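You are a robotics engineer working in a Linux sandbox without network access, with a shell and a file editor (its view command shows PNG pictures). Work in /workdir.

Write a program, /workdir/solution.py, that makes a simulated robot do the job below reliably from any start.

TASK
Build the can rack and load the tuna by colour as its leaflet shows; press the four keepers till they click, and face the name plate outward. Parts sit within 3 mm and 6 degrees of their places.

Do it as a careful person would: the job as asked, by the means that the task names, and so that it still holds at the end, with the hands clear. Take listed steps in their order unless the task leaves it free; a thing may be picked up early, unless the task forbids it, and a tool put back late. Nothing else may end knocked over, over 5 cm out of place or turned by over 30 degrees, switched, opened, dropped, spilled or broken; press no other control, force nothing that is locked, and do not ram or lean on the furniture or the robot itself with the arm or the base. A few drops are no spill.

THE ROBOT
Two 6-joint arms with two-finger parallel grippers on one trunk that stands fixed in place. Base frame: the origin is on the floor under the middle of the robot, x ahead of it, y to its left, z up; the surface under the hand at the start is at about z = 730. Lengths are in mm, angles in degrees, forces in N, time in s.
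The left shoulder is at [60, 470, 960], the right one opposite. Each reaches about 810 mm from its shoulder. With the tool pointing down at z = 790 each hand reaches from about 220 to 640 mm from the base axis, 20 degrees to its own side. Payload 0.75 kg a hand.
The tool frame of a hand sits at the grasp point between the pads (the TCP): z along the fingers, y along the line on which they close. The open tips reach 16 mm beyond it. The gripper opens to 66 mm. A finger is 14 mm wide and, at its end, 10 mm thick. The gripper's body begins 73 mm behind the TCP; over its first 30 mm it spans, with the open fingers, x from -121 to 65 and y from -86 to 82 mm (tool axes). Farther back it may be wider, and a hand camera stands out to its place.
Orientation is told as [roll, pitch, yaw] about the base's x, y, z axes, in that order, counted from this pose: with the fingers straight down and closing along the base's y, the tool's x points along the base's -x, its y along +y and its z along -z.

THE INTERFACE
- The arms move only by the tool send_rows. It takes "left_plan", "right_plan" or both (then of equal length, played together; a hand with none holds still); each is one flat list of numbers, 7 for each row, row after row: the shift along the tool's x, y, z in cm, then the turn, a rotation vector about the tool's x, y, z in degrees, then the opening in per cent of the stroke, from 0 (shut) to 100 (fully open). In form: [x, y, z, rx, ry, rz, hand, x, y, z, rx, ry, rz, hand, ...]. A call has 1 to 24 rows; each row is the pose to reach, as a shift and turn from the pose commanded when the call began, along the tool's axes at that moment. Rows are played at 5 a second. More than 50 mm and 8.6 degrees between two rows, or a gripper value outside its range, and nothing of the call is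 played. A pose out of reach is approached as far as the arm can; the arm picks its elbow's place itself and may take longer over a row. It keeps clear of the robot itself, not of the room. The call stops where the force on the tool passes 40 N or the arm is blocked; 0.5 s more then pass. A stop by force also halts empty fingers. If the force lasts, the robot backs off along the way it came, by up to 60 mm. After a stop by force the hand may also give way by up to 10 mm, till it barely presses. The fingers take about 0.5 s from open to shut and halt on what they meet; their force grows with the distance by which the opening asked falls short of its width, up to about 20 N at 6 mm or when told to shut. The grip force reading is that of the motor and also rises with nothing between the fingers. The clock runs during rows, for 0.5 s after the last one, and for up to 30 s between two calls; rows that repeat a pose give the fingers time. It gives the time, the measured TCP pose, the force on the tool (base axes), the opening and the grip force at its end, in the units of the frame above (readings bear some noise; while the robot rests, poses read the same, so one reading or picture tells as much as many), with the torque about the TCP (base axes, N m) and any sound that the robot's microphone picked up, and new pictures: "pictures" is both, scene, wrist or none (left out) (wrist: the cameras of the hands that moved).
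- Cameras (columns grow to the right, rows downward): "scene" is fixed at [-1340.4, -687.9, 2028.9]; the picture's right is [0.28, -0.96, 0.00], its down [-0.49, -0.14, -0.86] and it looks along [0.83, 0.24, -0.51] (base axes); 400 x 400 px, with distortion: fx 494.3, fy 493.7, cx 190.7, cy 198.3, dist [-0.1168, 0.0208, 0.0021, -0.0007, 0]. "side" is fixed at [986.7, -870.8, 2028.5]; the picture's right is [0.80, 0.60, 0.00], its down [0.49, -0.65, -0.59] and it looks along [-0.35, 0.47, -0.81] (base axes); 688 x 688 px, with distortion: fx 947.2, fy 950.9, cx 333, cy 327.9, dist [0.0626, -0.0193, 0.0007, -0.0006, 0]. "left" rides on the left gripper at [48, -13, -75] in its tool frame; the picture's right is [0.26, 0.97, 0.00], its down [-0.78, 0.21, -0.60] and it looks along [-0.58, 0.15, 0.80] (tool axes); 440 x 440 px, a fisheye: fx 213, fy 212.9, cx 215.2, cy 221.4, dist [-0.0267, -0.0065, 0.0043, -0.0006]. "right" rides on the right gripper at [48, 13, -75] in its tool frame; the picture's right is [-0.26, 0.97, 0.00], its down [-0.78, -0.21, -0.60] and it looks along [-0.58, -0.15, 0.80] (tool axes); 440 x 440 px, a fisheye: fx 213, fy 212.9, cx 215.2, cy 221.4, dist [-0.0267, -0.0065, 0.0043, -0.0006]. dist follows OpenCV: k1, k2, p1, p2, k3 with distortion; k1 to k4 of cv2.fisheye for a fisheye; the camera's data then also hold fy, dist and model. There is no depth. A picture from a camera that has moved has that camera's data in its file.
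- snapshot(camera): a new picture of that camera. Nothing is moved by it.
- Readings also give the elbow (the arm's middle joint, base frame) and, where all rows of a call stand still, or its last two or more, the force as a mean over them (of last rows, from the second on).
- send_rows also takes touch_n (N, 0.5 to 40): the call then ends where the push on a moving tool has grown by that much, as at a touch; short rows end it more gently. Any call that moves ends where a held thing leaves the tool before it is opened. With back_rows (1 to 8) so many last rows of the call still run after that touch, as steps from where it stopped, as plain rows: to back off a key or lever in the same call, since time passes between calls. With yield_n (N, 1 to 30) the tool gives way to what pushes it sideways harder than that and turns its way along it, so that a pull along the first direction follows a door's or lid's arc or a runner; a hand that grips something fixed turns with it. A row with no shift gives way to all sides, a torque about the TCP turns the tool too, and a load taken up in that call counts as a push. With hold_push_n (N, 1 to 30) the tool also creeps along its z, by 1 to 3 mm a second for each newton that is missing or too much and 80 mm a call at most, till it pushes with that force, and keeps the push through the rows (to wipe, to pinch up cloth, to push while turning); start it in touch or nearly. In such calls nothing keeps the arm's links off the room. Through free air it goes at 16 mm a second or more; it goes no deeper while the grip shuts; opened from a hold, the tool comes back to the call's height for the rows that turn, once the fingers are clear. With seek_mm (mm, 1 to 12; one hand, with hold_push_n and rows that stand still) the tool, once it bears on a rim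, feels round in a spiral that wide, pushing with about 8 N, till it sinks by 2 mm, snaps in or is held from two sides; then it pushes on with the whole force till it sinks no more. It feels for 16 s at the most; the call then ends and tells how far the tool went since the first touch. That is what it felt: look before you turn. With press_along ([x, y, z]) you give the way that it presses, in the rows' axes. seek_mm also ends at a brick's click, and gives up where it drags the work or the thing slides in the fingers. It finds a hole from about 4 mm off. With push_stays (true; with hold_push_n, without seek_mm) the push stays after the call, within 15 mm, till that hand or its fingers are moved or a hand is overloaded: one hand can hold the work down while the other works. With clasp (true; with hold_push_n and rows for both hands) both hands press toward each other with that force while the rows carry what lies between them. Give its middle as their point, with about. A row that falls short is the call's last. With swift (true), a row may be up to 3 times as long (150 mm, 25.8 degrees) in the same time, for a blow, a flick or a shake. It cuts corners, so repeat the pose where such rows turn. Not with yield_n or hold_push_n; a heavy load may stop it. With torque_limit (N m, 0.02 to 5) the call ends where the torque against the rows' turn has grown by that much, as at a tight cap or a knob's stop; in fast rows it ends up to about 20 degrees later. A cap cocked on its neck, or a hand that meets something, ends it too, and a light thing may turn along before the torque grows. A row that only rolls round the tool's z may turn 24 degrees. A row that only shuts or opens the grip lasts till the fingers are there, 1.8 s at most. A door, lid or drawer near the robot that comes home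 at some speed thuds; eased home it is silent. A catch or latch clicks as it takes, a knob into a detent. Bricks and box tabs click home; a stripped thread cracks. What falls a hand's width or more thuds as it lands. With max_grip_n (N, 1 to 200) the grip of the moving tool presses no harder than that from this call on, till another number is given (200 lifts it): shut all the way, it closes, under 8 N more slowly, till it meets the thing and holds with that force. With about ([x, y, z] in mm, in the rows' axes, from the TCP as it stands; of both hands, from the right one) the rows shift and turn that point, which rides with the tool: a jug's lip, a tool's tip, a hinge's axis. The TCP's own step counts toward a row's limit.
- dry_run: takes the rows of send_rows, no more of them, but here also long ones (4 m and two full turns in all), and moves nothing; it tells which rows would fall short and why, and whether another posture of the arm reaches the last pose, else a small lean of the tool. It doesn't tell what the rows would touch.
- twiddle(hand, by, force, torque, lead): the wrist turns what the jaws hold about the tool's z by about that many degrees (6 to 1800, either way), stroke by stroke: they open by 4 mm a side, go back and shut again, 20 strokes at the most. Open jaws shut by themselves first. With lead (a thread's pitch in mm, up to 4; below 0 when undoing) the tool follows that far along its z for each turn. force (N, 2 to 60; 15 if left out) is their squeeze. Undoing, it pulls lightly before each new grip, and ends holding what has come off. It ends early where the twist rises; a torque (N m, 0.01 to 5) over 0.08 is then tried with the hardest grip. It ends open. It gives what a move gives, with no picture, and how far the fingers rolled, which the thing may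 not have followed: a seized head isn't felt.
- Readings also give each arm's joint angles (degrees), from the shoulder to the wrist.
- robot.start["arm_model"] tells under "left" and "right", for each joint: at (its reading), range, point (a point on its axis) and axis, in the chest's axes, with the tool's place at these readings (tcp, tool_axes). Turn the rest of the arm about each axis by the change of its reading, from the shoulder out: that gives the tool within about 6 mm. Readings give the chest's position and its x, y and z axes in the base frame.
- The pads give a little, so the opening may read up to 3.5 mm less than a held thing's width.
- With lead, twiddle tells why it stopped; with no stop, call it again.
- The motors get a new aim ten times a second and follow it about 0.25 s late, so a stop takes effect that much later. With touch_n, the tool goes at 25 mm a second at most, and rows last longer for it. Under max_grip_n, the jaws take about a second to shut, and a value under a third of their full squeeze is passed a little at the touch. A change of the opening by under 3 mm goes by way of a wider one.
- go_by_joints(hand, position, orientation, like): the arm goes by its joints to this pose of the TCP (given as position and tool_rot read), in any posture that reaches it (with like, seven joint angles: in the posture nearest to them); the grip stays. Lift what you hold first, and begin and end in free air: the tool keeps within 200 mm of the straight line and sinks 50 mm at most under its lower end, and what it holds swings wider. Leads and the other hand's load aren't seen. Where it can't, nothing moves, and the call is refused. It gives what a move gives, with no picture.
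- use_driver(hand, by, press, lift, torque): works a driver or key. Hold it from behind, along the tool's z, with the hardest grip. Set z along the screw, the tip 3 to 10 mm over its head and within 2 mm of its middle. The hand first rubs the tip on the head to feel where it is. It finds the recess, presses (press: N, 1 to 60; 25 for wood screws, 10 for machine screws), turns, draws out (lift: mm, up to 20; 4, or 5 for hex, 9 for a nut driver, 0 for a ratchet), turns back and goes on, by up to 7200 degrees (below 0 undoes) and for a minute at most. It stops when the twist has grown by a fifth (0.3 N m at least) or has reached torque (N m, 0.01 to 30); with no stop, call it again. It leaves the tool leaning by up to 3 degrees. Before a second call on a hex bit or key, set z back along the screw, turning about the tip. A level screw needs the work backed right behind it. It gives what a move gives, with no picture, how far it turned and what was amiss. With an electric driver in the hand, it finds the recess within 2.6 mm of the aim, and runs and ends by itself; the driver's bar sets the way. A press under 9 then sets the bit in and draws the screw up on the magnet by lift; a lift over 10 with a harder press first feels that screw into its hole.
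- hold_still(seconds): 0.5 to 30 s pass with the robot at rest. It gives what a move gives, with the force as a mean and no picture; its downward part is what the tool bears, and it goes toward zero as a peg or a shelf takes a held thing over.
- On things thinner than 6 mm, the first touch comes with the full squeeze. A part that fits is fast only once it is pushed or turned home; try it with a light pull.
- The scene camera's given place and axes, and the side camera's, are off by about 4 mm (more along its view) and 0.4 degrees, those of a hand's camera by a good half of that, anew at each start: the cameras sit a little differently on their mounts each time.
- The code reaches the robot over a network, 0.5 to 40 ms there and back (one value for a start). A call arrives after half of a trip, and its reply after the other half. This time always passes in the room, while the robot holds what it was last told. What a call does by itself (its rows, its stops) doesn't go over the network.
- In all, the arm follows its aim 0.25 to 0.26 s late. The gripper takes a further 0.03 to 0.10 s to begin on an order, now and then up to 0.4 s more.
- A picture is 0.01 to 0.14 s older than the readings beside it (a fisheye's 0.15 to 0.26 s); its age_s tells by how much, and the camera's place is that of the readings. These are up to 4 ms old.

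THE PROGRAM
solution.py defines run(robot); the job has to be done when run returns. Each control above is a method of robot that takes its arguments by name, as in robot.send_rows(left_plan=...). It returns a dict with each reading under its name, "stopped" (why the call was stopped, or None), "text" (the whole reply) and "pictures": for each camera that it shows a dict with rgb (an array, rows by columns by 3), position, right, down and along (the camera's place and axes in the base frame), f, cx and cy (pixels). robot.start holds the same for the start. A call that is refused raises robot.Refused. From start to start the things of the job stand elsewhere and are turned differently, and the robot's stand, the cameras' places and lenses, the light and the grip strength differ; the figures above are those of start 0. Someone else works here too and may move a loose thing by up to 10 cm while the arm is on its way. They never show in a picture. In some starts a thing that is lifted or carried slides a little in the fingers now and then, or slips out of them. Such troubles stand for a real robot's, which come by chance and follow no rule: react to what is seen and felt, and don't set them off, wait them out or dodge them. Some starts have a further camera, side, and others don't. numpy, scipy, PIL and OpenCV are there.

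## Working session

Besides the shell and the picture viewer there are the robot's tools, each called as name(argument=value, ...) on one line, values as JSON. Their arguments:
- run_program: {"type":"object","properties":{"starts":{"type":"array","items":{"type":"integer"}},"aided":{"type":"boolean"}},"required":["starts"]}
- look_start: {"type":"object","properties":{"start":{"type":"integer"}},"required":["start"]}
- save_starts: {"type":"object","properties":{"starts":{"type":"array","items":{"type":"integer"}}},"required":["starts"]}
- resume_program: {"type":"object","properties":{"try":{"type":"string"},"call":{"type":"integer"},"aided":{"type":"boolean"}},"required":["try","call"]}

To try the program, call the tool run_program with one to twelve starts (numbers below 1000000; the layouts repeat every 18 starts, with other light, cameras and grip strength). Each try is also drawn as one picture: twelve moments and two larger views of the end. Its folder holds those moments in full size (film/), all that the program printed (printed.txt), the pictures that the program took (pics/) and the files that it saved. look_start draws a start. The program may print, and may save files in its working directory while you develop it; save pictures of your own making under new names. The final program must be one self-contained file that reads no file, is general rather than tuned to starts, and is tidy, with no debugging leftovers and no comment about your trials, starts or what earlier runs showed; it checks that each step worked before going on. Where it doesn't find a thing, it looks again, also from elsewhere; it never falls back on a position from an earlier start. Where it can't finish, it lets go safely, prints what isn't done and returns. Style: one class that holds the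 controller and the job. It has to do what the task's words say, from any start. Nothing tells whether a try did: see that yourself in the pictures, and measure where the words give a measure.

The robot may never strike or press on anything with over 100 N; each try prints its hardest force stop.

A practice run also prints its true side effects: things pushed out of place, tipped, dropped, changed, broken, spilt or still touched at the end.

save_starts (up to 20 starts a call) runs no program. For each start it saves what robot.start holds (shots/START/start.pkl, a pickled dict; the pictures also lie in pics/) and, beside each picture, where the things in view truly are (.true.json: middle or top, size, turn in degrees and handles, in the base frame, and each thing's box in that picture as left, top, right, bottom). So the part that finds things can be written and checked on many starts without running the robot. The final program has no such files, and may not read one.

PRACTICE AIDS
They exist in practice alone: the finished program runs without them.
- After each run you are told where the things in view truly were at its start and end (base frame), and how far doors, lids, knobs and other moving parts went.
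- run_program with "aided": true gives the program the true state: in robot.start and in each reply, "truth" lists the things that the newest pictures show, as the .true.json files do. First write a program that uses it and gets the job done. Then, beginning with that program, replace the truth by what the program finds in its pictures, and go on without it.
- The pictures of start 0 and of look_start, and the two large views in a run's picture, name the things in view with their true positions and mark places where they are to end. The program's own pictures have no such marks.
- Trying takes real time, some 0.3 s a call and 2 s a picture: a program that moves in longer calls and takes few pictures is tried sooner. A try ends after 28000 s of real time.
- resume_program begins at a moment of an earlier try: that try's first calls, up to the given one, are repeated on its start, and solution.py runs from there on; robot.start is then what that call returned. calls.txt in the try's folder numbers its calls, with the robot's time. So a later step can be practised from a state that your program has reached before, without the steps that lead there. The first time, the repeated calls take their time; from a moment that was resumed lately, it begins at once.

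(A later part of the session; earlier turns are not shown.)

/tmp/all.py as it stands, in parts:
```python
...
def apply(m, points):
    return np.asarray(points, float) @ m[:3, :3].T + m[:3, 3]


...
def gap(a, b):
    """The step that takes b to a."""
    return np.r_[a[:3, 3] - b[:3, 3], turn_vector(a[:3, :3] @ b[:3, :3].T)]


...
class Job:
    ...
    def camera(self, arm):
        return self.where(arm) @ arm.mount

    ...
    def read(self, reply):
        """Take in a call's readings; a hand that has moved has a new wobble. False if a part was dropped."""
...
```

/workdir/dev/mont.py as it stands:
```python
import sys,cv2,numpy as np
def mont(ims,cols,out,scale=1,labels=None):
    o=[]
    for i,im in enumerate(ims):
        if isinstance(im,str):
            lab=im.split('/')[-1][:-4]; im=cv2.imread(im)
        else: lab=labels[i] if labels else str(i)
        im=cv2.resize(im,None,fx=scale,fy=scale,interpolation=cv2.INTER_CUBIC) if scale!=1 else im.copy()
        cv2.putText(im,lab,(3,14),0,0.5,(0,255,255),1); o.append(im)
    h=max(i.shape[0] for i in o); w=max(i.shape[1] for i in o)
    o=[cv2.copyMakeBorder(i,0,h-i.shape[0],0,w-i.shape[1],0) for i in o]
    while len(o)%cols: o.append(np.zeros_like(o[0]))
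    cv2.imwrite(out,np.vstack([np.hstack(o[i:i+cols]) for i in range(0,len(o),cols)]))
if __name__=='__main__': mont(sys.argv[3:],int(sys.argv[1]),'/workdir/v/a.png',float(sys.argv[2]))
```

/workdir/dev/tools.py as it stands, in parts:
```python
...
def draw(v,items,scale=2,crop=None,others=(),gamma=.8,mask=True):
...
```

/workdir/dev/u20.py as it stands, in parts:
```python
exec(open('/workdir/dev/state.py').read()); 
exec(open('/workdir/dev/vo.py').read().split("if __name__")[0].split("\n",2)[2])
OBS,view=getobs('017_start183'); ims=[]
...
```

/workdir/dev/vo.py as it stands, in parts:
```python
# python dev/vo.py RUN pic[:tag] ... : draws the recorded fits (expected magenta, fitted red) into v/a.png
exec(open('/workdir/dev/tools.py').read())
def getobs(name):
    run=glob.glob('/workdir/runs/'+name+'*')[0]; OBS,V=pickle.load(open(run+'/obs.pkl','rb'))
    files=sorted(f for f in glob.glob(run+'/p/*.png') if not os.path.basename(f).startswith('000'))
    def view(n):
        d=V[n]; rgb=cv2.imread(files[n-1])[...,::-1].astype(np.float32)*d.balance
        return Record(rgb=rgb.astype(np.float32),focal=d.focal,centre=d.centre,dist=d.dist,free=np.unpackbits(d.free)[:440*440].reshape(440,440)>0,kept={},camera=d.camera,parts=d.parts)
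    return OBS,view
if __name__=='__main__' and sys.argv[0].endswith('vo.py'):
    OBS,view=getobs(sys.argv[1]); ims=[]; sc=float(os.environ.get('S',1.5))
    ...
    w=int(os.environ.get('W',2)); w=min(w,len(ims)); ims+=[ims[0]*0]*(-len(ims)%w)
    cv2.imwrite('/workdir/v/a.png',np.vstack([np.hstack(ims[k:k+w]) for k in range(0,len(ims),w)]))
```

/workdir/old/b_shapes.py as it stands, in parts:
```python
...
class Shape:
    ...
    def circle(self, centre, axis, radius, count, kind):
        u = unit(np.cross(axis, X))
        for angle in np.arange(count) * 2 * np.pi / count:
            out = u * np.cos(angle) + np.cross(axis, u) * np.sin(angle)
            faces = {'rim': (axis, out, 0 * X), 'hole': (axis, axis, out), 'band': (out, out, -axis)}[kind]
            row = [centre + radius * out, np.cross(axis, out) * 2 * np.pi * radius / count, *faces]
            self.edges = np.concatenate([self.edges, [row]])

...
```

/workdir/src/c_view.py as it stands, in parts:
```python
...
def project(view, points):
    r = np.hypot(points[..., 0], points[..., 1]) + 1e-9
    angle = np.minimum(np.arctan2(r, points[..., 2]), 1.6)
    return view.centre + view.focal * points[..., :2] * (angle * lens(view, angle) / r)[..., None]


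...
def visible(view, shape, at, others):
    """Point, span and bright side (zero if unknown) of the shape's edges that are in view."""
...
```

run_program(starts=[1803,1821,1804,1816,1812,1817], aided=true)

```text
start 1803: the program ran to its end; ended at 2146 s after 751 calls; force stops 1, the hardest at 40 N; side effects: rack plate is still touched; picture: runs/018_start1803/film.png
truly, at the start (base frame, mm): bamboo plinth middle [500.0, 6.0, 752.0], turned 95.0 degrees; stepped side middle [510.0, 301.0, 789.0], turned 180.0 degrees; stepped side middle [562.0, 300.0, 789.0], turned 180.0 degrees; collared rod middle [304.0, 303.0, 759.0], turned -90.0 degrees; collared rod middle [344.0, 302.0, 759.0], turned -90.0 degrees; collared rod middle [384.0, 302.0, 759.0], turned -90.0 degrees; collared rod middle [424.0, 302.0, 759.0], turned -90.0 degrees; small tuna can middle [315.0, -293.0, 778.0], turned 180.0 degrees; small tuna can middle [425.0, -231.0, 778.0], turned 180.0 degrees; small tuna can middle [316.0, -169.0, 778.0], turned 180.0 degrees; small tuna can middle [314.0, -355.0, 778.0], turned 180.0 degrees; small tuna can middle [425.0, -293.0, 778.0], turned 180.0 degrees; small tuna can middle [315.0, -231.0, 778.0], turned 180.0 degrees; small tuna can middle [426.0, -169.0, 778.0], turned 180.0 degrees; small tuna can middle [424.0, -355.0, 778.0], turned 180.0 degrees; name plate middle [319.0, 20.0, 764.0], turned -90.0 degrees
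truly, at the end (base frame, mm): bamboo plinth middle [490.0, -9.0, 752.0], turned 95.0 degrees; stepped side middle [476.0, 103.0, 794.0], turned 95.0 degrees; stepped side middle [495.0, -121.0, 793.0], turned 95.0 degrees; collared rod middle [471.0, -11.0, 830.0], turned 95.0 degrees; collared rod middle [423.0, -15.0, 830.0], turned -85.0 degrees; collared rod middle [500.0, -8.0, 785.0], turned -85.0 degrees; collared rod middle [548.0, -4.0, 785.0], turned -85.0 degrees; small tuna can middle [315.0, -293.0, 778.0], turned 180.0 degrees; small tuna can middle [425.0, -232.0, 779.0], turned 180.0 degrees; small tuna can middle [316.0, -169.0, 779.0], turned 180.0 degrees; small tuna can middle [314.0, -355.0, 778.0], turned 180.0 degrees; small tuna can middle [425.0, -294.0, 778.0], turned 180.0 degrees; small tuna can middle [315.0, -231.0, 778.0], turned 180.0 degrees; small tuna can middle [426.0, -170.0, 779.0], turned 180.0 degrees; small tuna can middle [424.0, -356.0, 778.0], turned 180.0 degrees; name plate middle [417.0, -44.0, 932.0], turned 61.0 degrees
done 10 751 cpu 1107 wall 3895

start 1821: the program ran to its end; ended at 1537 s after 628 calls; force stops 0; side effects: none; picture: runs/018_start1821/film.png
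truly, at the start (base frame, mm): bamboo plinth middle [500.0, 7.0, 752.0], turned 95.0 degrees; stepped side middle [510.0, 301.0, 789.0], turned 180.0 degrees; stepped side middle [562.0, 301.0, 789.0], turned 180.0 degrees; collared rod middle [304.0, 303.0, 759.0], turned -90.0 degrees; collared rod middle [344.0, 302.0, 759.0], turned -90.0 degrees; collared rod middle [384.0, 302.0, 759.0], turned -90.0 degrees; collared rod middle [424.0, 302.0, 759.0], turned -90.0 degrees; small tuna can middle [315.0, -292.0, 778.0], turned 180.0 degrees; small tuna can middle [426.0, -231.0, 778.0], turned 180.0 degrees; small tuna can middle [316.0, -168.0, 778.0], turned 180.0 degrees; small tuna can middle [315.0, -354.0, 778.0], turned 180.0 degrees; small tuna can middle [425.0, -293.0, 778.0], turned 180.0 degrees; small tuna can middle [316.0, -230.0, 778.0], turned 180.0 degrees; small tuna can middle [426.0, -169.0, 778.0], turned 180.0 degrees; small tuna can middle [425.0, -355.0, 778.0], turned 180.0 degrees; name plate middle [319.0, 21.0, 764.0], turned -90.0 degrees
truly, at the end (base frame, mm): bamboo plinth middle [500.0, 6.0, 752.0], turned 95.0 degrees; stepped side middle [486.0, 118.0, 793.0], turned 95.0 degrees; stepped side middle [506.0, -105.0, 793.0], turned 95.0 degrees; collared rod middle [559.0, 13.0, 785.0], turned 95.0 degrees; collared rod middle [433.0, 0.0, 830.0], turned -85.0 degrees; collared rod middle [510.0, 7.0, 785.0], turned -85.0 degrees; collared rod middle [481.0, 5.0, 830.0], turned -85.0 degrees; small tuna can middle [542.0, -66.0, 813.0], turned 5.0 degrees; small tuna can middle [537.0, -16.0, 813.0], turned 5.0 degrees; small tuna can middle [532.0, 35.0, 813.0], turned 5.0 degrees; small tuna can middle [528.0, 83.0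, 813.0], turned 5.0 degrees; small tuna can middle [459.0, -23.0, 858.0], turned 5.0 degrees; small tuna can middle [464.0, -73.0, 858.0], turned -175.0 degrees; small tuna can middle [450.0, 78.0, 858.0], turned 5.0 degrees; small tuna can middle [455.0, 26.0, 858.0], turned 5.0 degrees; name plate middle [584.0, 14.0, 768.0], turned 95.0 degrees
The rack is built and loaded.
done 19 628 cpu 648 wall 2853

start 1804: the program ran to its end; ended at 1393 s after 599 calls; force stops 0; side effects: none; picture: runs/018_start1804/film.png
truly, at the start (base frame, mm): bamboo plinth middle [586.0, -55.0, 752.0], turned -90.0 degrees; stepped side middle [614.0, 227.0, 789.0], turned 180.0 degrees; stepped side middle [666.0, 227.0, 789.0], turned 180.0 degrees; collared rod middle [408.0, 227.0, 759.0], turned -90.0 degrees; collared rod middle [448.0, 227.0, 759.0], turned -90.0 degrees; collared rod middle [488.0, 227.0, 759.0], turned -90.0 degrees; collared rod middle [528.0, 227.0, 759.0], turned -90.0 degrees; small tuna can middle [424.0, -368.0, 778.0], turned 180.0 degrees; small tuna can middle [534.0, -306.0, 778.0], turned 180.0 degrees; small tuna can middle [424.0, -244.0, 778.0], turned 180.0 degrees; small tuna can middle [424.0, -430.0, 778.0], turned 180.0 degrees; small tuna can middle [534.0, -368.0, 778.0], turned 180.0 degrees; small tuna can middle [424.0, -306.0, 778.0], turned 180.0 degrees; small tuna can middle [534.0, -244.0, 778.0], turned 180.0 degrees; small tuna can middle [534.0, -430.0, 778.0], turned 180.0 degrees; name plate middle [425.0, -55.0, 764.0], turned -90.0 degrees
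truly, at the end (base frame, mm): bamboo plinth middle [585.0, -55.0, 752.0], turned -90.0 degrees; stepped side middle [589.0, -167.0, 793.0], turned -90.0 degrees; stepped side middle [589.0, 57.0, 793.0], turned -90.0 degrees; collared rod middle [652.0, -54.0, 830.0], turned -90.0 degrees; collared rod middle [574.0, -55.0, 785.0], turned 90.0 degrees; collared rod middle [603.0, -55.0, 830.0], turned -90.0 degrees; collared rod middle [525.0, -55.0, 785.0], turned -90.0 degrees; small tuna can middle [550.0, 20.0, 813.0], turned 0.0 degrees; small tuna can middle [550.0, -29.0, 813.0], turned 0.0 degrees; small tuna can middle [550.0, -79.0, 813.0], turned 0.0 degrees; small tuna can middle [550.0, -128.0, 813.0], turned 0.0 degrees; small tuna can middle [628.0, 21.0, 858.0], turned -180.0 degrees; small tuna can middle [628.0, -30.0, 858.0], turned 0.0 degrees; small tuna can middle [628.0, -127.0, 858.0], turned 0.0 degrees; small tuna can middle [628.0, -79.0, 858.0], turned 0.0 degrees; name plate middle [501.0, -54.0, 768.0], turned -90.0 degrees
The rack is built and loaded.
done 19 599 cpu 482 wall 2613

start 1816: the program ran to its end; ended at 1204 s after 522 calls; force stops 0; side effects: none; picture: runs/018_start1816/film.png
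truly, at the start (base frame, mm): bamboo plinth middle [579.0, -45.0, 752.0], turned -91.0 degrees; stepped side middle [613.0, 236.0, 789.0], turned 179.0 degrees; stepped side middle [665.0, 235.0, 789.0], turned 179.0 degrees; collared rod middle [407.0, 241.0, 759.0], turned -91.0 degrees; collared rod middle [447.0, 240.0, 759.0], turned -91.0 degrees; collared rod middle [487.0, 239.0, 759.0], turned -91.0 degrees; collared rod middle [527.0, 238.0, 759.0], turned -91.0 degrees; small tuna can middle [410.0, -355.0, 778.0], turned 179.0 degrees; small tuna can middle [521.0, -295.0, 778.0], turned 179.0 degrees; small tuna can middle [413.0, -231.0, 778.0], turned 179.0 degrees; small tuna can middle [409.0, -417.0, 778.0], turned 179.0 degrees; small tuna can middle [520.0, -357.0, 778.0], turned 179.0 degrees; small tuna can middle [411.0, -293.0, 778.0], turned 179.0 degrees; small tuna can middle [523.0, -233.0, 778.0], turned 179.0 degrees; small tuna can middle [519.0, -419.0, 778.0], turned 179.0 degrees; name plate middle [418.0, -42.0, 764.0], turned -91.0 degrees
truly, at the end (base frame, mm): bamboo plinth middle [579.0, -45.0, 752.0], turned -91.0 degrees; stepped side middle [581.0, -157.0, 793.0], turned -91.0 degrees; stepped side middle [586.0, 67.0, 793.0], turned -91.0 degrees; collared rod middle [647.0, -47.0, 830.0], turned -91.0 degrees; collared rod middle [569.0, -45.0, 785.0], turned -91.0 degrees; collared rod middle [598.0, -46.0, 830.0], turned -91.0 degrees; collared rod middle [520.0, -44.0, 785.0], turned -91.0 degrees; small tuna can middle [546.0, 30.0, 813.0], turned -1.0 degrees; small tuna can middle [545.0, -19.0, 813.0], turned -1.0 degrees; small tuna can middle [543.0, -118.0, 813.0], turned -1.0 degrees; small tuna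 can middle [544.0, -69.0, 813.0], turned -1.0 degrees; small tuna can middle [623.0, -20.0, 858.0], turned -1.0 degrees; small tuna can middle [624.0, 28.0, 858.0], turned 179.0 degrees; small tuna can middle [621.0, -120.0, 858.0], turned -1.0 degrees; small tuna can middle [622.0, -70.0, 858.0], turned -1.0 degrees; name plate middle [495.0, -43.0, 768.0], turned -91.0 degrees
The rack is built and loaded.
done 19 522 cpu 459 wall 2320

start 1812: the program ran to its end; ended at 1200 s after 506 calls; force stops 0; side effects: none; picture: runs/018_start1812/film.png
truly, at the start (base frame, mm): bamboo plinth middle [578.0, -58.0, 752.0], turned -90.0 degrees; stepped side middle [607.0, 224.0, 789.0], turned 180.0 degrees; stepped side middle [659.0, 223.0, 789.0], turned 180.0 degrees; collared rod middle [401.0, 224.0, 759.0], turned -90.0 degrees; collared rod middle [441.0, 224.0, 759.0], turned -90.0 degrees; collared rod middle [481.0, 224.0, 759.0], turned -90.0 degrees; collared rod middle [521.0, 224.0, 759.0], turned -90.0 degrees; small tuna can middle [415.0, -371.0, 778.0], turned 180.0 degrees; small tuna can middle [525.0, -309.0, 778.0], turned 180.0 degrees; small tuna can middle [415.0, -247.0, 778.0], turned 180.0 degrees; small tuna can middle [415.0, -433.0, 778.0], turned 180.0 degrees; small tuna can middle [525.0, -371.0, 778.0], turned 180.0 degrees; small tuna can middle [415.0, -309.0, 778.0], turned 180.0 degrees; small tuna can middle [525.0, -247.0, 778.0], turned 180.0 degrees; small tuna can middle [525.0, -433.0, 778.0], turned 180.0 degrees; name plate middle [417.0, -58.0, 764.0], turned -90.0 degrees
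truly, at the end (base frame, mm): bamboo plinth middle [578.0, -58.0, 752.0], turned -90.0 degrees; stepped side middle [582.0, -170.0, 793.0], turned -90.0 degrees; stepped side middle [583.0, 54.0, 793.0], turned -90.0 degrees; collared rod middle [646.0, -59.0, 830.0], turned 90.0 degrees; collared rod middle [519.0, -58.0, 785.0], turned -90.0 degrees; collared rod middle [568.0, -58.0, 785.0], turned -90.0 degrees; collared rod middle [597.0, -58.0, 830.0], turned -90.0 degrees; small tuna can middle [544.0, 16.0, 813.0], turned 0.0 degrees; small tuna can middle [544.0, -33.0, 813.0], turned 0.0 degrees; small tuna can middle [543.0, -133.0, 813.0], turned 0.0 degrees; small tuna can middle [543.0, -82.0, 813.0], turned 0.0 degrees; small tuna can middle [622.0, 18.0, 858.0], turned 180.0 degrees; small tuna can middle [622.0, -33.0, 858.0], turned 0.0 degrees; small tuna can middle [621.0, -82.0, 858.0], turned 0.0 degrees; small tuna can middle [621.0, -133.0, 858.0], turned 0.0 degrees; name plate middle [494.0, -58.0, 768.0], turned -90.0 degrees
The rack is built and loaded.
done 19 506 cpu 482 wall 2297

start 1817: the program ran to its end; ended at 1244 s after 519 calls; force stops 0; side effects: none; picture: runs/018_start1817/film.png
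truly, at the start (base frame, mm): bamboo plinth middle [536.0, -105.0, 752.0], turned -90.0 degrees; stepped side middle [564.0, 177.0, 789.0], turned 180.0 degrees; stepped side middle [616.0, 177.0, 789.0], turned 180.0 degrees; collared rod middle [358.0, 177.0, 759.0], turned -90.0 degrees; collared rod middle [398.0, 177.0, 759.0], turned -90.0 degrees; collared rod middle [438.0, 177.0, 759.0], turned -90.0 degrees; collared rod middle [478.0, 177.0, 759.0], turned -90.0 degrees; small tuna can middle [374.0, -418.0, 778.0], turned 180.0 degrees; small tuna can middle [484.0, -356.0, 778.0], turned 180.0 degrees; small tuna can middle [374.0, -294.0, 778.0], turned 180.0 degrees; small tuna can middle [374.0, -480.0, 778.0], turned 180.0 degrees; small tuna can middle [484.0, -418.0, 778.0], turned 180.0 degrees; small tuna can middle [374.0, -356.0, 778.0], turned 180.0 degrees; small tuna can middle [484.0, -294.0, 778.0], turned 180.0 degrees; small tuna can middle [484.0, -480.0, 778.0], turned 180.0 degrees; name plate middle [375.0, -105.0, 764.0], turned -90.0 degrees
truly, at the end (base frame, mm): bamboo plinth middle [536.0, -105.0, 752.0], turned -90.0 degrees; stepped side middle [540.0, -217.0, 793.0], turned -90.0 degrees; stepped side middle [540.0, 7.0, 793.0], turned -90.0 degrees; collared rod middle [603.0, -104.0, 830.0], turned -90.0 degrees; collared rod middle [476.0, -105.0, 785.0], turned -90.0 degrees; collared rod middle [525.0, -105.0, 785.0], turned -90.0 degrees; collared rod middle [554.0, -104.0, 830.0], turned -90.0 degrees; small tuna can middle [501.0, -31.0, 813.0], turned 0.0 degrees; small tuna can middle [501.0, -80.0, 813.0], turned 0.0 degrees; small tuna can middle [501.0, -130.0, 813.0], turned -180.0 degrees; small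 tuna can middle [501.0, -179.0, 813.0], turned 0.0 degrees; small tuna can middle [579.0, -28.0, 858.0], turned 0.0 degrees; small tuna can middle [579.0, -79.0, 858.0], turned 0.0 degrees; small tuna can middle [579.0, -180.0, 858.0], turned 0.0 degrees; small tuna can middle [579.0, -129.0, 858.0], turned 0.0 degrees; name plate middle [451.0, -106.0, 768.0], turned -90.0 degrees
The rack is built and loaded.
done 19 519 cpu 529 wall 2304
```

```bash
cd /workdir; for r in runs/018_*; do cp -r $r/pics $r/p; done; mkdir -p old/src018 && cp src/* old/src018/; awk '/fill #10/{f=1} f' runs/018_start1803/log.txt | cut -c1-215 | head -64; grep -n '!!' runs/018_start1803/log.txt | grep -v snap | cut -c1-200 | head
```

```text
328 p128  875s fill #10plate
328 p128  875s  plan [plate6] #10plate -> [R[(0 25 26)](0.0 0.0 -1.0) c1.9 play22.0, L[(0 -54 31)](0.0 0.7 -0.8) c7.0 play16, L[(0 -54 31)](0.0 0.7 -0.8) c10.9 play6.0] 
328 p128  875s  pick R[(0 25 26)](0.0 0.0 -1.0) c1.9 play22.0
331 p129  889s   check R plate6 -> True share 0.84 errP (0.3 1.5 0.7) tilt 0
333 p130  891s   check R plate6 -> True share 0.86 errP (0.2 1.8 0.8) tilt 0
335 p131  892s   check R plate6 -> True share 0.88 errP (0.5 1.9 0.7) tilt 0
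336 p131  894s   grab plate6 R[(0 25 26)](0.0 0.0 -1.0) c1.9 play22.0 -> True width 1.8
338 p132  895s   check R plate6 -> True share 0.83 held (0.1 -0.2 0.4 -0.4 0.2 -0.1) errP (0.9 2.4 -0.1) tilt 0
338 p132  895s  plan [plate6] #10plate -> [R[(0 25 26)](-0.0 -0.0 -1.0) c0.0 play, L[(0 -54 31)](0.0 0.7 -0.8) c6.9 play16, L[(0 -54 31)](0.0 0.7 -0.8) c10.8 play6.0] 
338 p132  895s  hand_over plate6 L[(0 -54 31)](0.0 0.7 -0.8) c6.9 play16
341 p133  905s   check R plate6 -> True share 0.89 held (0.1 -0.2 0.4 -0.4 0.2 -0.0) errP (-0.6 2.7 0.2) tilt 88
344 p134  914s   check L plate6 -> None share 0.89 held (0.1 -0.2 0.4 -0.4 0.2 -0.0) errP (-0.3 2.7 -0.1) tilt 88
346 p135  916s   check L plate6 -> True share 0.67 held (0.0 0.0 1.0 -0.6 0.2 -0.0) errP (-0.6 2.6 -0.7) tilt 88
348 p136  917s   check L plate6 -> True share 0.74 held (-0.2 -0.4 1.9 2.3 -0.3 0.0) errP (-1.1 2.7 -1.0) tilt 88
349 p136  918s   !! send_rows None ['left hand out of reach, approached as far as the arm can: row 1 (row 1: the arm would meet the other arm; short by 8.0 mm and 3.0 degrees)']
349 p136  918s   glide L (428 -2 947) -> False 
351 p136  921s   grab plate6 L[(0 -54 31)](0.0 0.7 -0.8) c6.9 play16 -> False width 19.2
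353 p136  928s  plan [plate6] #10plate -> [R[(-0 25 28)](0.0 0.0 -1.0) c0.0 play, L[(-8 -34 18)](0.9 0.5 0.0) c4.4 play16, R[(9 30 18)](-1.0 0.0 0.0) c3.2 play16, L[(0 -54 30)](0.0 0.6 -0.8) c6.0 play16]  [11s cpu]
353 p136  928s  hand_over plate6 L[(-8 -34 18)](0.9 0.5 0.0) c4.4 play16
357 p137  953s   check R plate6 -> True share 0.88 held (0.1 -1.7 2.7 2.3 0.4 0.2) errP (0.3 1.9 0.5) tilt 41
359 p138  957s   check L plate6 -> True share 0.75 held (0.2 -2.5 0.2 0.4 0.5 0.0) errP (1.1 -0.6 0.4) tilt 41
361 p139  959s   check L plate6 -> True share 0.70 held (0.2 -2.8 0.4 0.3 0.5 -0.1) errP (0.5 -0.8 0.1) tilt 41
363 p140  960s   check L plate6 -> True share 0.72 held (0.2 -3.0 0.4 0.3 0.4 -0.1) errP (0.8 -0.9 0.0) tilt 41
364 p140  962s   grab plate6 L[(-8 -34 18)](0.9 0.5 0.0) c4.4 play16 -> True width 35.0
368 p141  968s   check L plate6 -> True share 0.68 held (-0.2 -0.6 -0.4 1.3 -0.1 0.1) errP (0.8 -0.2 0.2) tilt 42
368 p141  968s  plan [plate6] #10plate -> [L[(-8 -34 18)](0.9 0.5 0.0) c0.0 play, R[(9 30 18)](-1.0 0.0 0.0) c3.1 play16, L[(0 -54 31)](0.0 0.7 -0.8) c8.7 play16, L[(0 -54 31)](0.0 0.7 -0.8) c10.9 play6.0] 
368 p141  968s  hand_over plate6 R[(9 30 18)](-1.0 0.0 0.0) c3.1 play16
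370 p142  974s   check L plate6 -> True share 0.77 held (-2.2 -2.3 -0.9 1.3 -0.4 -0.8) errP (1.2 -2.7 -2.4) tilt 90
372 p143  980s   check R plate6 -> True share 0.71 held (-1.1 -1.1 -1.0 1.5 -0.6 -0.9) errP (1.1 0.5 -0.6) tilt 90
374 p144  981s   check R plate6 -> True share 0.57 held (-0.7 -0.9 -1.1 1.5 -0.8 -0.1) errP (1.2 0.8 -0.0) tilt 90
376 p145  983s   check R plate6 -> True share 0.57 held (-0.5 -0.8 -1.0 1.6 -0.7 0.1) errP (1.1 0.2 -0.7) tilt 90
377 p145  984s   grab plate6 R[(9 30 18)](-1.0 0.0 0.0) c3.1 play16 -> True width 34.6
381 p146  993s   check R plate6 -> True share 0.55 held (-2.4 4.1 -0.2 -0.3 0.1 3.4) errP (1.0 0.9 2.4) tilt 90
381 p146  993s  plan [plate6] #10plate -> [R[(7 34 18)](-1.0 -0.1 0.0) c0.0 play, L[(0 -54 30)](0.0 0.6 -0.8) c5.8 play16, L[(0 -54 30)](0.0 0.6 -0.8) c11.8 play6.0] 
381 p146  993s  hand_over plate6 L[(0 -54 30)](0.0 0.6 -0.8) c5.8 play16
383 p147  996s   check R plate6 -> True share 0.82 held (-1.1 2.8 -0.1 -0.2 -0.2 2.0) errP (0.5 1.9 2.7) tilt 97
386 p148 1004s   check L plate6 -> True share 0.67 held (-0.8 2.0 0.1 -0.1 -0.5 0.5) errP (1.2 1.8 3.3) tilt 97
388 p149 1006s   check L plate6 -> True share 0.64 held (-0.9 2.0 0.1 -0.1 -0.6 0.4) errP (0.4 1.7 3.5) tilt 97
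391 p150 1008s   check L plate6 -> True share 0.64 held (-0.8 2.0 0.1 -0.1 -0.5 0.4) errP (0.6 1.5 3.2) tilt 97
392 p150 1010s   !! send_rows stopped in row 2 (right hand): the held thing left the tool; the commanded pose is now the measured one []
392 p150 1010s   lose R -> None 
392 p150 1010s   grab plate6 L[(0 -54 30)](0.0 0.6 -0.8) c5.8 play16 -> True width 1.9
396 p151 1017s   check L plate6 -> True share 0.72 held (0.0 -0.0 0.0 -0.1 -0.4 -0.1) errP (0.9 1.4 3.1) tilt 97
396 p151 1017s  plan [plate6] #10plate -> [L[(0 -53 32)](0.0 0.6 -0.8) c0.0 play, L[(0 -53 32)](0.0 0.6 -0.8) c9.0 play6.0] 
396 p151 1017s  put plate6 #10plate L[(0 -53 32)](0.0 0.6 -0.8) c9.0 play6.0
401 p152 1032s   check L plate6 -> True share 0.86 held (0.1 0.0 0.2 -0.2 -0.5 -0.1) vs place (0.9 -2.9 28.8)(-0.3 -0.1 0.5) errP (-1.1 7.3 0.9) tilt 1
403 p153 1034s   check L plate6 -> True share 0.88 held (0.1 0.0 0.3 -0.2 -0.5 -0.0) vs place (0.4 3.1 17.3)(3.8 0.0 0.2) errP (-0.3 7.6 0.4) tilt 4
405 p154 1035s   check L plate6 -> True share 0.91 held (0.1 0.0 0.4 -0.1 -0.5 -0.1) vs place (1.8 3.1 17.6)(3.6 -0.4 -0.1) errP (-0.5 7.5 0.6) tilt 4
407 p155 1037s   check L plate6 -> True share 0.90 held (0.1 0.1 0.4 -0.1 -0.5 -0.1) vs place (1.2 2.8 18.2)(3.7 -0.2 -0.2) errP (-1.0 6.9 0.3) tilt 4
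408 p155 1043s   seat L [5] -> True left (0.8 -0.3 1.4)F(-8 5 3) push 2
409 p156 1043s   check L plate6 -> True share 0.92 held (0.2 -0.9 1.1 -7.1 0.3 0.1) vs place (-0.4 5.3 9.1)(7.3 -0.9 0.4) errP (-0.1 5.6 2.0) tilt 6
409 p156 1043s   glide L (588 70 810) -> False 
410 p156 1045s  plan [plate6] #10plate -> [L[(0 -54 32)](-0.0 0.5 -0.9) c0.0 play, R[(0 0 26)](0.0 -1.0 -0.3) c4.0 play16, L[(0 -54 31)](0.0 0.7 -0.8) c5.4 play16, L[(0 -54 31)](0.0 0.7 -0.8) c11.1 play6.0] 
410 p156 1045s  hand_over plate6 R[(0 0 26)](0.0 -1.0 -0.3) c4.0 play16
412 p157 1050s   check L plate6 -> True share 0.81 held (0.4 -1.1 -0.2 -6.2 -0.2 0.1) errP (0.0 6.2 0.2) tilt 36
414 p158 1055s   check R plate6 -> True share 0.76 held (0.7 -0.7 -2.5 -9.0 0.0 1.2) errP (1.8 7.8 4.7) tilt 36
416 p159 1058s   check R plate6 -> False share 0.76 held (0.7 -0.7 -2.5 -9.0 0.0 1.2) errP (1.3 7.8 5.1) tilt 36
417 p159 1060s   grab plate6 R[(0 0 26)](0.0 -1.0 -0.3) c4.0 play16 -> True width 2.4
421 p160 1068s   check R plate6 -> True share 0.82 held (-0.5 -0.5 5.6 2.1 -0.1 0.8) errP (0.3 6.8 0.2) tilt 36
421 p160 1068s  plan [plate6] #10plate -> [R[(-0 -0 32)](0.0 -1.0 -0.3) c0.0 play, L[(0 -54 31)](0.0 0.7 -0.8) c5.4 play16, L[(0 -54 31)](0.0 0.7 -0.8) c11.2 play6.0] 
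421 p160 1068s  hand_over plate6 L[(0 -54 31)](0.0 0.7 -0.8) c5.4 play16
423 p161 1071s   check R plate6 -> True share 0.82 held (-0.4 -0.3 5.6 2.1 -0.0 0.8) errP (-0.7 6.3 0.4) tilt 65
425 p162 1076s   check L plate6 -> True share 0.78 held (0.2 -0.2 7.0 11.5 -1.5 -2.6) errP (-0.4 9.4 -0.6) tilt 65
425 p162 1076s   glide L (465 22 970) -> False 
270:349 p136  918s   !! send_rows None ['left hand out of reach, approached as far as the arm can: row 1 (row 1: the arm would meet the other arm; short by 8.0 mm and 3.0 degrees)']
295:392 p150 1010s   !! send_rows stopped in row 2 (right hand): the held thing left the tool; the commanded pose is now the measured one []
490:688 p268 1981s   !! send_rows stopped in row 1 (left hand): the force on the tool passed its limit at 40 N (the readings are from after the stop); the commanded pose is now the measured one []
```

```bash
cd /workdir && awk '/fill #10/{f=1} f' runs/018_start1803/log.txt | tail -n +65 | grep -E "put|seat|vs place|False|!!|set_down|lose|pick|inspect" | sed 's/share/s/; s/plate6 //; s/check //; s/ tilt.*//' | cut -c1-150 | head -64; echo ======; awk '/fill #10/{f=1} /fill #11/{f=0} f' runs/018_start1821/log.txt | grep -E "put|seat|vs place|False|!!|set_down|lose|pick|inspect|hand_over" | sed 's/share/s/; s/plate6 //; s/check //; s/ tilt.*//' | cut -c1-150
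```

```text
426 p162 1079s   grab L[(0 -54 31)](0.0 0.7 -0.8) c5.4 play16 -> False width 18.9
441 p167 1103s  put #10plate L[(0 -54 31)](-0.0 0.7 -0.8) c7.6 play6.0
443 p168 1107s   L -> True s 0.87 held (-0.2 -1.1 -0.8 -0.8 0.8 -0.0) vs place (-0.6 -0.9 38.6)(0.7 -0.2 0.1) errP (-1.4 7.8 5.7)
445 p169 1110s   L -> True s 0.90 held (-0.3 -1.4 -0.7 -1.1 0.7 -0.3) vs place (0.4 -1.6 24.8)(-3.6 -0.1 0.4) errP (-1.4 6.0 6.9)
447 p169 1117s   seat L [5] -> True left (3.6 -2.9 14.3)F(-4 2 12) push 2
448 p170 1117s   L -> True s 0.63 held (-0.4 -1.5 -0.6 -1.0 0.8 -0.2) vs place (-3.7 4.1 20.4)(1.4 0.6 -0.2) errP (-0.2 7.2 4.5)
450 p171 1119s   L -> True s 0.80 held (-0.4 -1.4 -0.6 -0.9 0.7 -0.2) vs place (-2.7 2.9 27.8)(3.8 0.4 -0.2) errP (-1.3 7.0 2.9)
452 p172 1121s   L -> True s 0.68 held (-0.4 -1.5 -0.7 -1.0 0.7 -0.2) vs place (-2.1 3.3 27.6)(4.0 0.3 0.1) errP (-0.9 7.8 3.7)
454 p173 1123s   L -> True s 0.88 held (-0.4 -1.6 -0.9 -1.1 0.7 -0.2) vs place (-0.2 3.5 28.2)(4.2 0.0 -0.2) errP (-0.7 7.4 4.3)
455 p173 1129s   seat L [5] -> True left (0.2 -3.2 4.5)F(-0 1 4) push 2
456 p174 1129s   L -> None s 0.88 held (-0.4 -1.6 -0.9 -1.1 0.7 -0.2) vs place (0.0 3.5 9.8)(0.6 0.3 -0.2) errP (-0.9 7.2 2.9)
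458 p175 1131s   L -> True s 0.66 held (-0.4 -1.7 -0.9 -1.2 0.7 -0.2) vs place (-1.8 -5.3 26.0)(-3.8 0.1 0.2) errP (-1.5 6.8 1.1)
460 p176 1133s   L -> True s 0.67 held (-0.4 -1.7 -0.9 -1.2 0.7 -0.2) vs place (-1.9 -3.1 25.1)(-3.8 0.1 -0.2) errP (-0.3 6.6 3.2)
462 p176 1140s   seat L [5] -> True left (-0.4 -1.7 2.6)F(-6 2 6) push 2
463 p177 1140s   L -> None s 0.67 held (-0.4 -1.7 -0.9 -1.2 0.7 -0.2) vs place (0.4 1.3 7.7)(0.5 -0.0 -0.2) errP (-1.3 7.4 0.8)
465 p178 1142s   L -> True s 0.78 held (-0.5 -2.0 -1.0 -3.7 0.8 -1.0) vs place (0.7 5.9 28.9)(6.3 0.2 0.5) errP (-1.5 6.6 2.9)
467 p178 1150s   seat L [5] -> True left (0.8 -0.9 3.9)F(-0 1 5) push 2
468 p179 1150s   L -> None s 0.78 held (-0.5 -2.0 -1.0 -3.7 0.8 -1.0) vs place (-0.4 1.8 9.5)(0.6 0.2 0.2) errP (-0.5 6.0 2.6)
469 p179 1152s  put #10plate L[(-1 -57 30)](-0.0 0.6 -0.8) c13.2 play6.0
471 p180 1153s   L -> True s 0.87 held (-0.5 -2.6 -1.1 -3.3 0.7 -0.9) vs place (0.4 0.8 34.2)(-0.2 0.1 -0.0) errP (-1.4 5.7 2.3)
473 p181 1155s   L -> True s 0.98 held (-0.6 -2.8 -1.0 -3.4 0.6 -0.9) vs place (0.4 -2.3 20.0)(-3.7 0.1 0.1) errP (0.5 4.7 3.0)
475 p181 1162s   seat L [5] -> True left (0.0 -2.7 7.9)F(-0 -0 9) push 2
476 p182 1162s   L -> None s 0.98 held (-0.6 -2.8 -1.0 -3.4 0.6 -0.9) vs place (-0.0 3.3 8.5)(0.9 0.2 -0.1) errP (-0.8 5.5 1.6)
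478 p183 1164s   L -> True s 0.78 held (-0.5 -2.6 -0.8 -3.7 0.7 -0.8) vs place (0.3 4.4 18.8)(3.9 0.0 -0.1) errP (-1.1 6.4 1.9)
479 p183 1171s   seat L [5] -> True left (1.1 0.2 7.5)F(-11 8 11) push 2
480 p184 1171s   L -> None s 0.78 held (-0.5 -2.6 -0.8 -3.7 0.7 -0.8) vs place (-1.1 -0.1 7.9)(0.5 -0.2 0.4) errP (0.1 5.9 2.0)
482 p185 1173s   L -> None s 0.78 held (-0.5 -2.6 -0.8 -3.7 0.7 -0.8) vs place (1.5 -6.1 7.9)(-3.9 -0.6 0.3) errP (-1.7 6.3 -0.1)
484 p186 1175s   L -> True s 0.94 held (-0.5 -2.9 -1.1 -4.7 0.6 -0.9) vs place (0.7 -3.4 24.1)(-2.9 -0.0 0.2) errP (-0.9 5.0 1.2)
486 p187 1177s   L -> True s 0.96 held (-0.4 -3.1 -0.9 -5.1 0.6 -0.9) vs place (-2.7 -3.2 27.2)(-2.8 0.6 0.3) errP (-0.7 5.0 1.2)
486 p187 1177s   seat L [5] -> False left (2.0 1.0 30.0)F(-2 2 1) push 2
487 p188 1177s   L -> True s 0.95 held (-0.4 -3.3 -0.7 -5.5 0.5 -0.9) vs place (-2.6 -2.9 27.2)(-2.5 0.6 0.3) errP (-0.7 4.7 2.3)
489 p189 1181s   L -> True s 0.80 held (-0.4 -3.1 -0.9 -5.4 0.6 -0.9) vs place (0.1 1.3 27.5)(4.1 0.1 -0.1) errP (-2.2 6.4 -0.4)
491 p190 1182s   L -> True s 0.73 held (-0.4 -3.2 -0.9 -5.3 0.6 -0.8) vs place (-3.2 3.5 23.1)(4.0 0.3 0.1) errP (-0.7 5.6 1.1)
493 p191 1184s   L -> True s 0.61 held (-0.5 -3.3 -0.9 -5.1 0.6 -0.8) vs place (-2.5 4.2 23.2)(3.9 0.2 0.2) errP (-0.4 4.8 1.3)
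495 p191 1192s   seat L [5] -> True left (1.8 0.1 7.8)F(-10 8 10) push 2
496 p192 1192s   L -> None s 0.61 held (-0.5 -3.3 -0.9 -5.1 0.6 -0.8) vs place (-1.1 0.7 8.1)(0.4 0.1 0.2) errP (0.1 5.1 2.2)
497 p192 1194s  set_down plate6
501 p192 1216s   seat L [5] -> True left (2.1 -1.6 5.9)F(-1 1 9) push 1
504 p192 1220s  pick L[(0 -54 31)](0.0 0.7 -0.8) c22.9 play22.0
506 p193 1232s   L -> False s 0.61 errP (-11.8 -18.1 31.3)
507 p193 1235s   grab L[(0 -54 31)](0.0 0.7 -0.8) c22.9 play22.0 -> False width 24.9
507 p193 1235s  inspect plate6
509 p194 1239s  pick L[(9 28 18)](-1.0 0.3 0.0) c28.2 play22.0
519 p197 1268s   grab plate30 L[(9 28 18)](-1.0 0.3 0.0) c28.2 play22.0 -> False width 57.7
519 p197 1268s  inspect plate30
523 p199 1286s  pick L[(9 32 18)](-1.0 -0.3 0.0) c21.6 play6.0
539 p202 1333s   grab plate31 L[(9 32 18)](-1.0 -0.3 0.0) c21.6 play6.0 -> False width 42.3
539 p202 1333s  inspect plate31
541 p203 1336s  inspect plate32
563 p214 1450s  pick L[(0 -54 31)](0.0 0.7 -0.8) c7.9 play22.0
566 p215 1477s   L plate33 -> False s 0.69 errP (-263.7 -382.9 128.6)
567 p215 1480s   grab plate33 L[(0 -54 31)](0.0 0.7 -0.8) c7.9 play22.0 -> False width 25.0
567 p215 1480s  inspect plate33
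573 p217 1499s  inspect plate34
587 p224 1573s  pick L[(9 28 18)](-1.0 0.3 0.0) c8.9 play6.0
603 p227 1601s   grab plate36 L[(9 28 18)](-1.0 0.3 0.0) c8.9 play6.0 -> False width 42.2
603 p227 1601s  inspect plate36
656 p253 1790s  inspect plate37
668 p259 1868s  inspect plate38
680 p265 1940s  pick L[(9 -30 18)](-1.0 0.0 0.0) c7.7 play6.0
688 p268 1981s   !! send_rows stopped in row 1 (left hand): the force on the tool passed its limit at 40 N (the readings are from after the stop); the
691 p268 1984s   grab plate39 L[(9 -30 18)](-1.0 0.0 0.0) c7.7 play6.0 -> False width 42.0
691 p268 1984s  inspect plate39
705 p275 2043s  pick L[(9 -28 18)](-1.0 -0.3 0.0) c6.9 play6.0
======
349 p136  908s  pick R[(0 25 26)](0.0 0.0 -1.0) c2.3 play22.0
359 p140  930s  hand_over L[(0 -54 31)](0.0 0.7 -0.8) c6.8 play16
376 p145  968s  put #10plate L[(-0 -54 31)](-0.0 0.7 -0.8) c7.5 play6.0
379 p146  979s   L -> True s 0.87 held (0.0 -0.4 -0.3 0.8 0.3 1.1) vs place (2.4 -2.7 35.8)(-0.6 -0.3 -1.0) errP (-2.6 0.1 7.9)
381 p147  980s   L -> True s 0.88 held (0.0 -0.6 -0.4 1.0 0.2 1.3) vs place (-2.9 -4.0 30.9)(-3.6 0.3 -0.0) errP (-2.5 -1.1 8.0)
383 p148  982s   L -> True s 0.92 held (-0.0 -0.7 -0.4 1.0 0.2 1.3) vs place (-3.4 -3.5 28.0)(-3.4 0.1 0.6) errP (-1.9 -0.5 7.1)
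385 p149  984s   L -> True s 0.83 held (-0.0 -0.7 -0.6 0.8 0.2 1.2) vs place (-2.5 -3.2 27.1)(-3.3 -0.0 0.6) errP (-2.7 -0.8 6.2)
387 p149  991s   seat L [5] -> True left (2.8 -4.2 7.9)F(4 -2 10) push 2
388 p150  991s   L -> False s 0.83 held (-0.0 -0.7 -0.6 0.8 0.2 1.2) vs place (-2.8 5.2 13.6)(1.2 0.4 0.1) errP (-2.0 1.3 1.8)
390 p151  993s   L -> None s 0.83 held (-0.0 -0.7 -0.6 0.8 0.2 1.2) vs place (-0.2 3.1 26.1)(3.7 0.4 -0.1) errP (-1.9 2.0 1.2)
391 p151  999s   seat L [5] -> True left (4.5 -2.7 7.6)F(-5 4 8) push 2
392 p152  999s   L -> True s 0.86 held (-0.1 -1.3 -1.3 -2.2 0.2 0.7) vs place (-4.6 6.2 17.0)(3.9 0.8 0.4) errP (-1.3 -0.7 5.2)
394 p153 1001s   L -> True s 0.96 held (-0.1 -1.5 -1.0 -2.6 0.1 0.6) vs place (-0.3 -0.9 18.9)(-3.0 -0.2 0.7) errP (-1.7 -1.1 2.0)
396 p154 1003s   L -> True s 0.93 held (-0.1 -1.6 -0.8 -3.1 -0.0 0.4) vs place (-1.0 -1.7 28.4)(-3.3 0.3 0.0) errP (-1.2 -1.4 2.5)
398 p155 1005s   L -> True s 0.95 held (-0.1 -1.8 -0.5 -3.3 -0.2 0.4) vs place (-1.1 -3.4 24.4)(-3.3 0.4 0.4) errP (-1.2 -0.7 2.5)
400 p155 1012s   seat L [5] -> True left (-0.4 -1.0 -1.4)F(-3 2 4) push 2
401 p156 1012s   L -> None s 0.95 held (-0.1 -1.8 -0.5 -3.3 -0.2 0.4) vs place (0.5 0.3 3.6)(0.2 -0.0 -0.2) errP (-1.5 -0.4 2.7)
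405 p157 1017s  L -> None s 0.95 vs place (0.6 0.1 3.0)(0.2 0.1 -0.3) errP (-1.7 -0.1 3.1)
```

```bash
cd /workdir && cat > dev/va.py <<'E'
# python dev/va.py RUN pic,pic.. : all fits of these pictures
exec(open('/workdir/dev/tools.py').read())
exec(open('/workdir/dev/vo.py').read().split("if __name__")[0].split("\n",2)[2])
OBS,view=getobs(sys.argv[1]); ims=[]; sc=float(os.environ.get('S',1.5))
for n in map(int,sys.argv[2].split(',')):
    v=view(n); v.rgb=v.rgb.clip(0,255); best={}
    for o in OBS:
        if o.pic==n and (o.tag not in best or o.fit.merit>best[o.tag].fit.merit): best[o.tag]=o
    print(n,' '.join('%s %.2f/%.0f%s'%(t,o.fit.merit,o.fit.seen,(v.camera[:3,:3]@gap(o.fit.at,o.at)[:3]).round().astype(int)) for t,o in best.items() if o.fit.seen>30))
    im=draw(v,[],sc,mask=False)
    for k,o in enumerate(best.values()):
        rows=visible(v,o.shape,o.fit.at,o.others)
        for p in project(v,apply(o.fit.at,rows[:,0])) if len(rows) else (): cv2.circle(im,tuple((((p+.5)*sc-.5)*16).round().astype(int)),12,(0,0,255) if o.fit.merit>.45 and o.fit.seen>60 else (255,255,0),-1,cv2.LINE_AA,4)
    cv2.putText(im,str(n),(5,18),0,.6,(255,255,255),2); ims.append(im)
w=min(int(os.environ.get('W',2)),len(ims)); ims+=[ims[0]*0]*(-len(ims)%w)
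cv2.imwrite('/workdir/v/a.png',np.vstack([np.hstack(ims[k:k+w]) for k in range(0,len(ims),w)]))
E
S=1.9 python dev/va.py 018_start1803 152,155,156,174
```

```text
152 plinth4 0.92/417[1 0 1] side21 0.68/58[0 0 0] rod23 0.54/72[ 0 -1  0] rod22 0.72/125[0 0 0] rod24 0.77/204[0 0 0] rod19 0.81/179[ 0 -1  0] plate6 0.86/285[0 0 0]
155 plinth4 0.97/427[0 0 0] side21 0.79/63[0 0 0] rod23 0.44/33[0 0 0] rod22 0.59/141[0 0 0] rod24 0.82/214[0 0 0] rod19 0.83/201[0 0 0] plate6 0.90/280[0 0 0]
156 plinth4 0.90/481[0 0 0] rod22 0.73/43[0 0 0] rod24 0.80/211[0 0 0] rod19 0.78/190[0 0 0] plate6 0.92/240[ 0 -5  7]
174 plinth4 0.79/276[0 0 0] side20 0.95/98[0 0 0] rod22 0.35/58[0 0 0] rod24 0.92/96[0 0 0] rod19 0.97/63[0 0 0] plate6 0.68/36[0 0 0]
```

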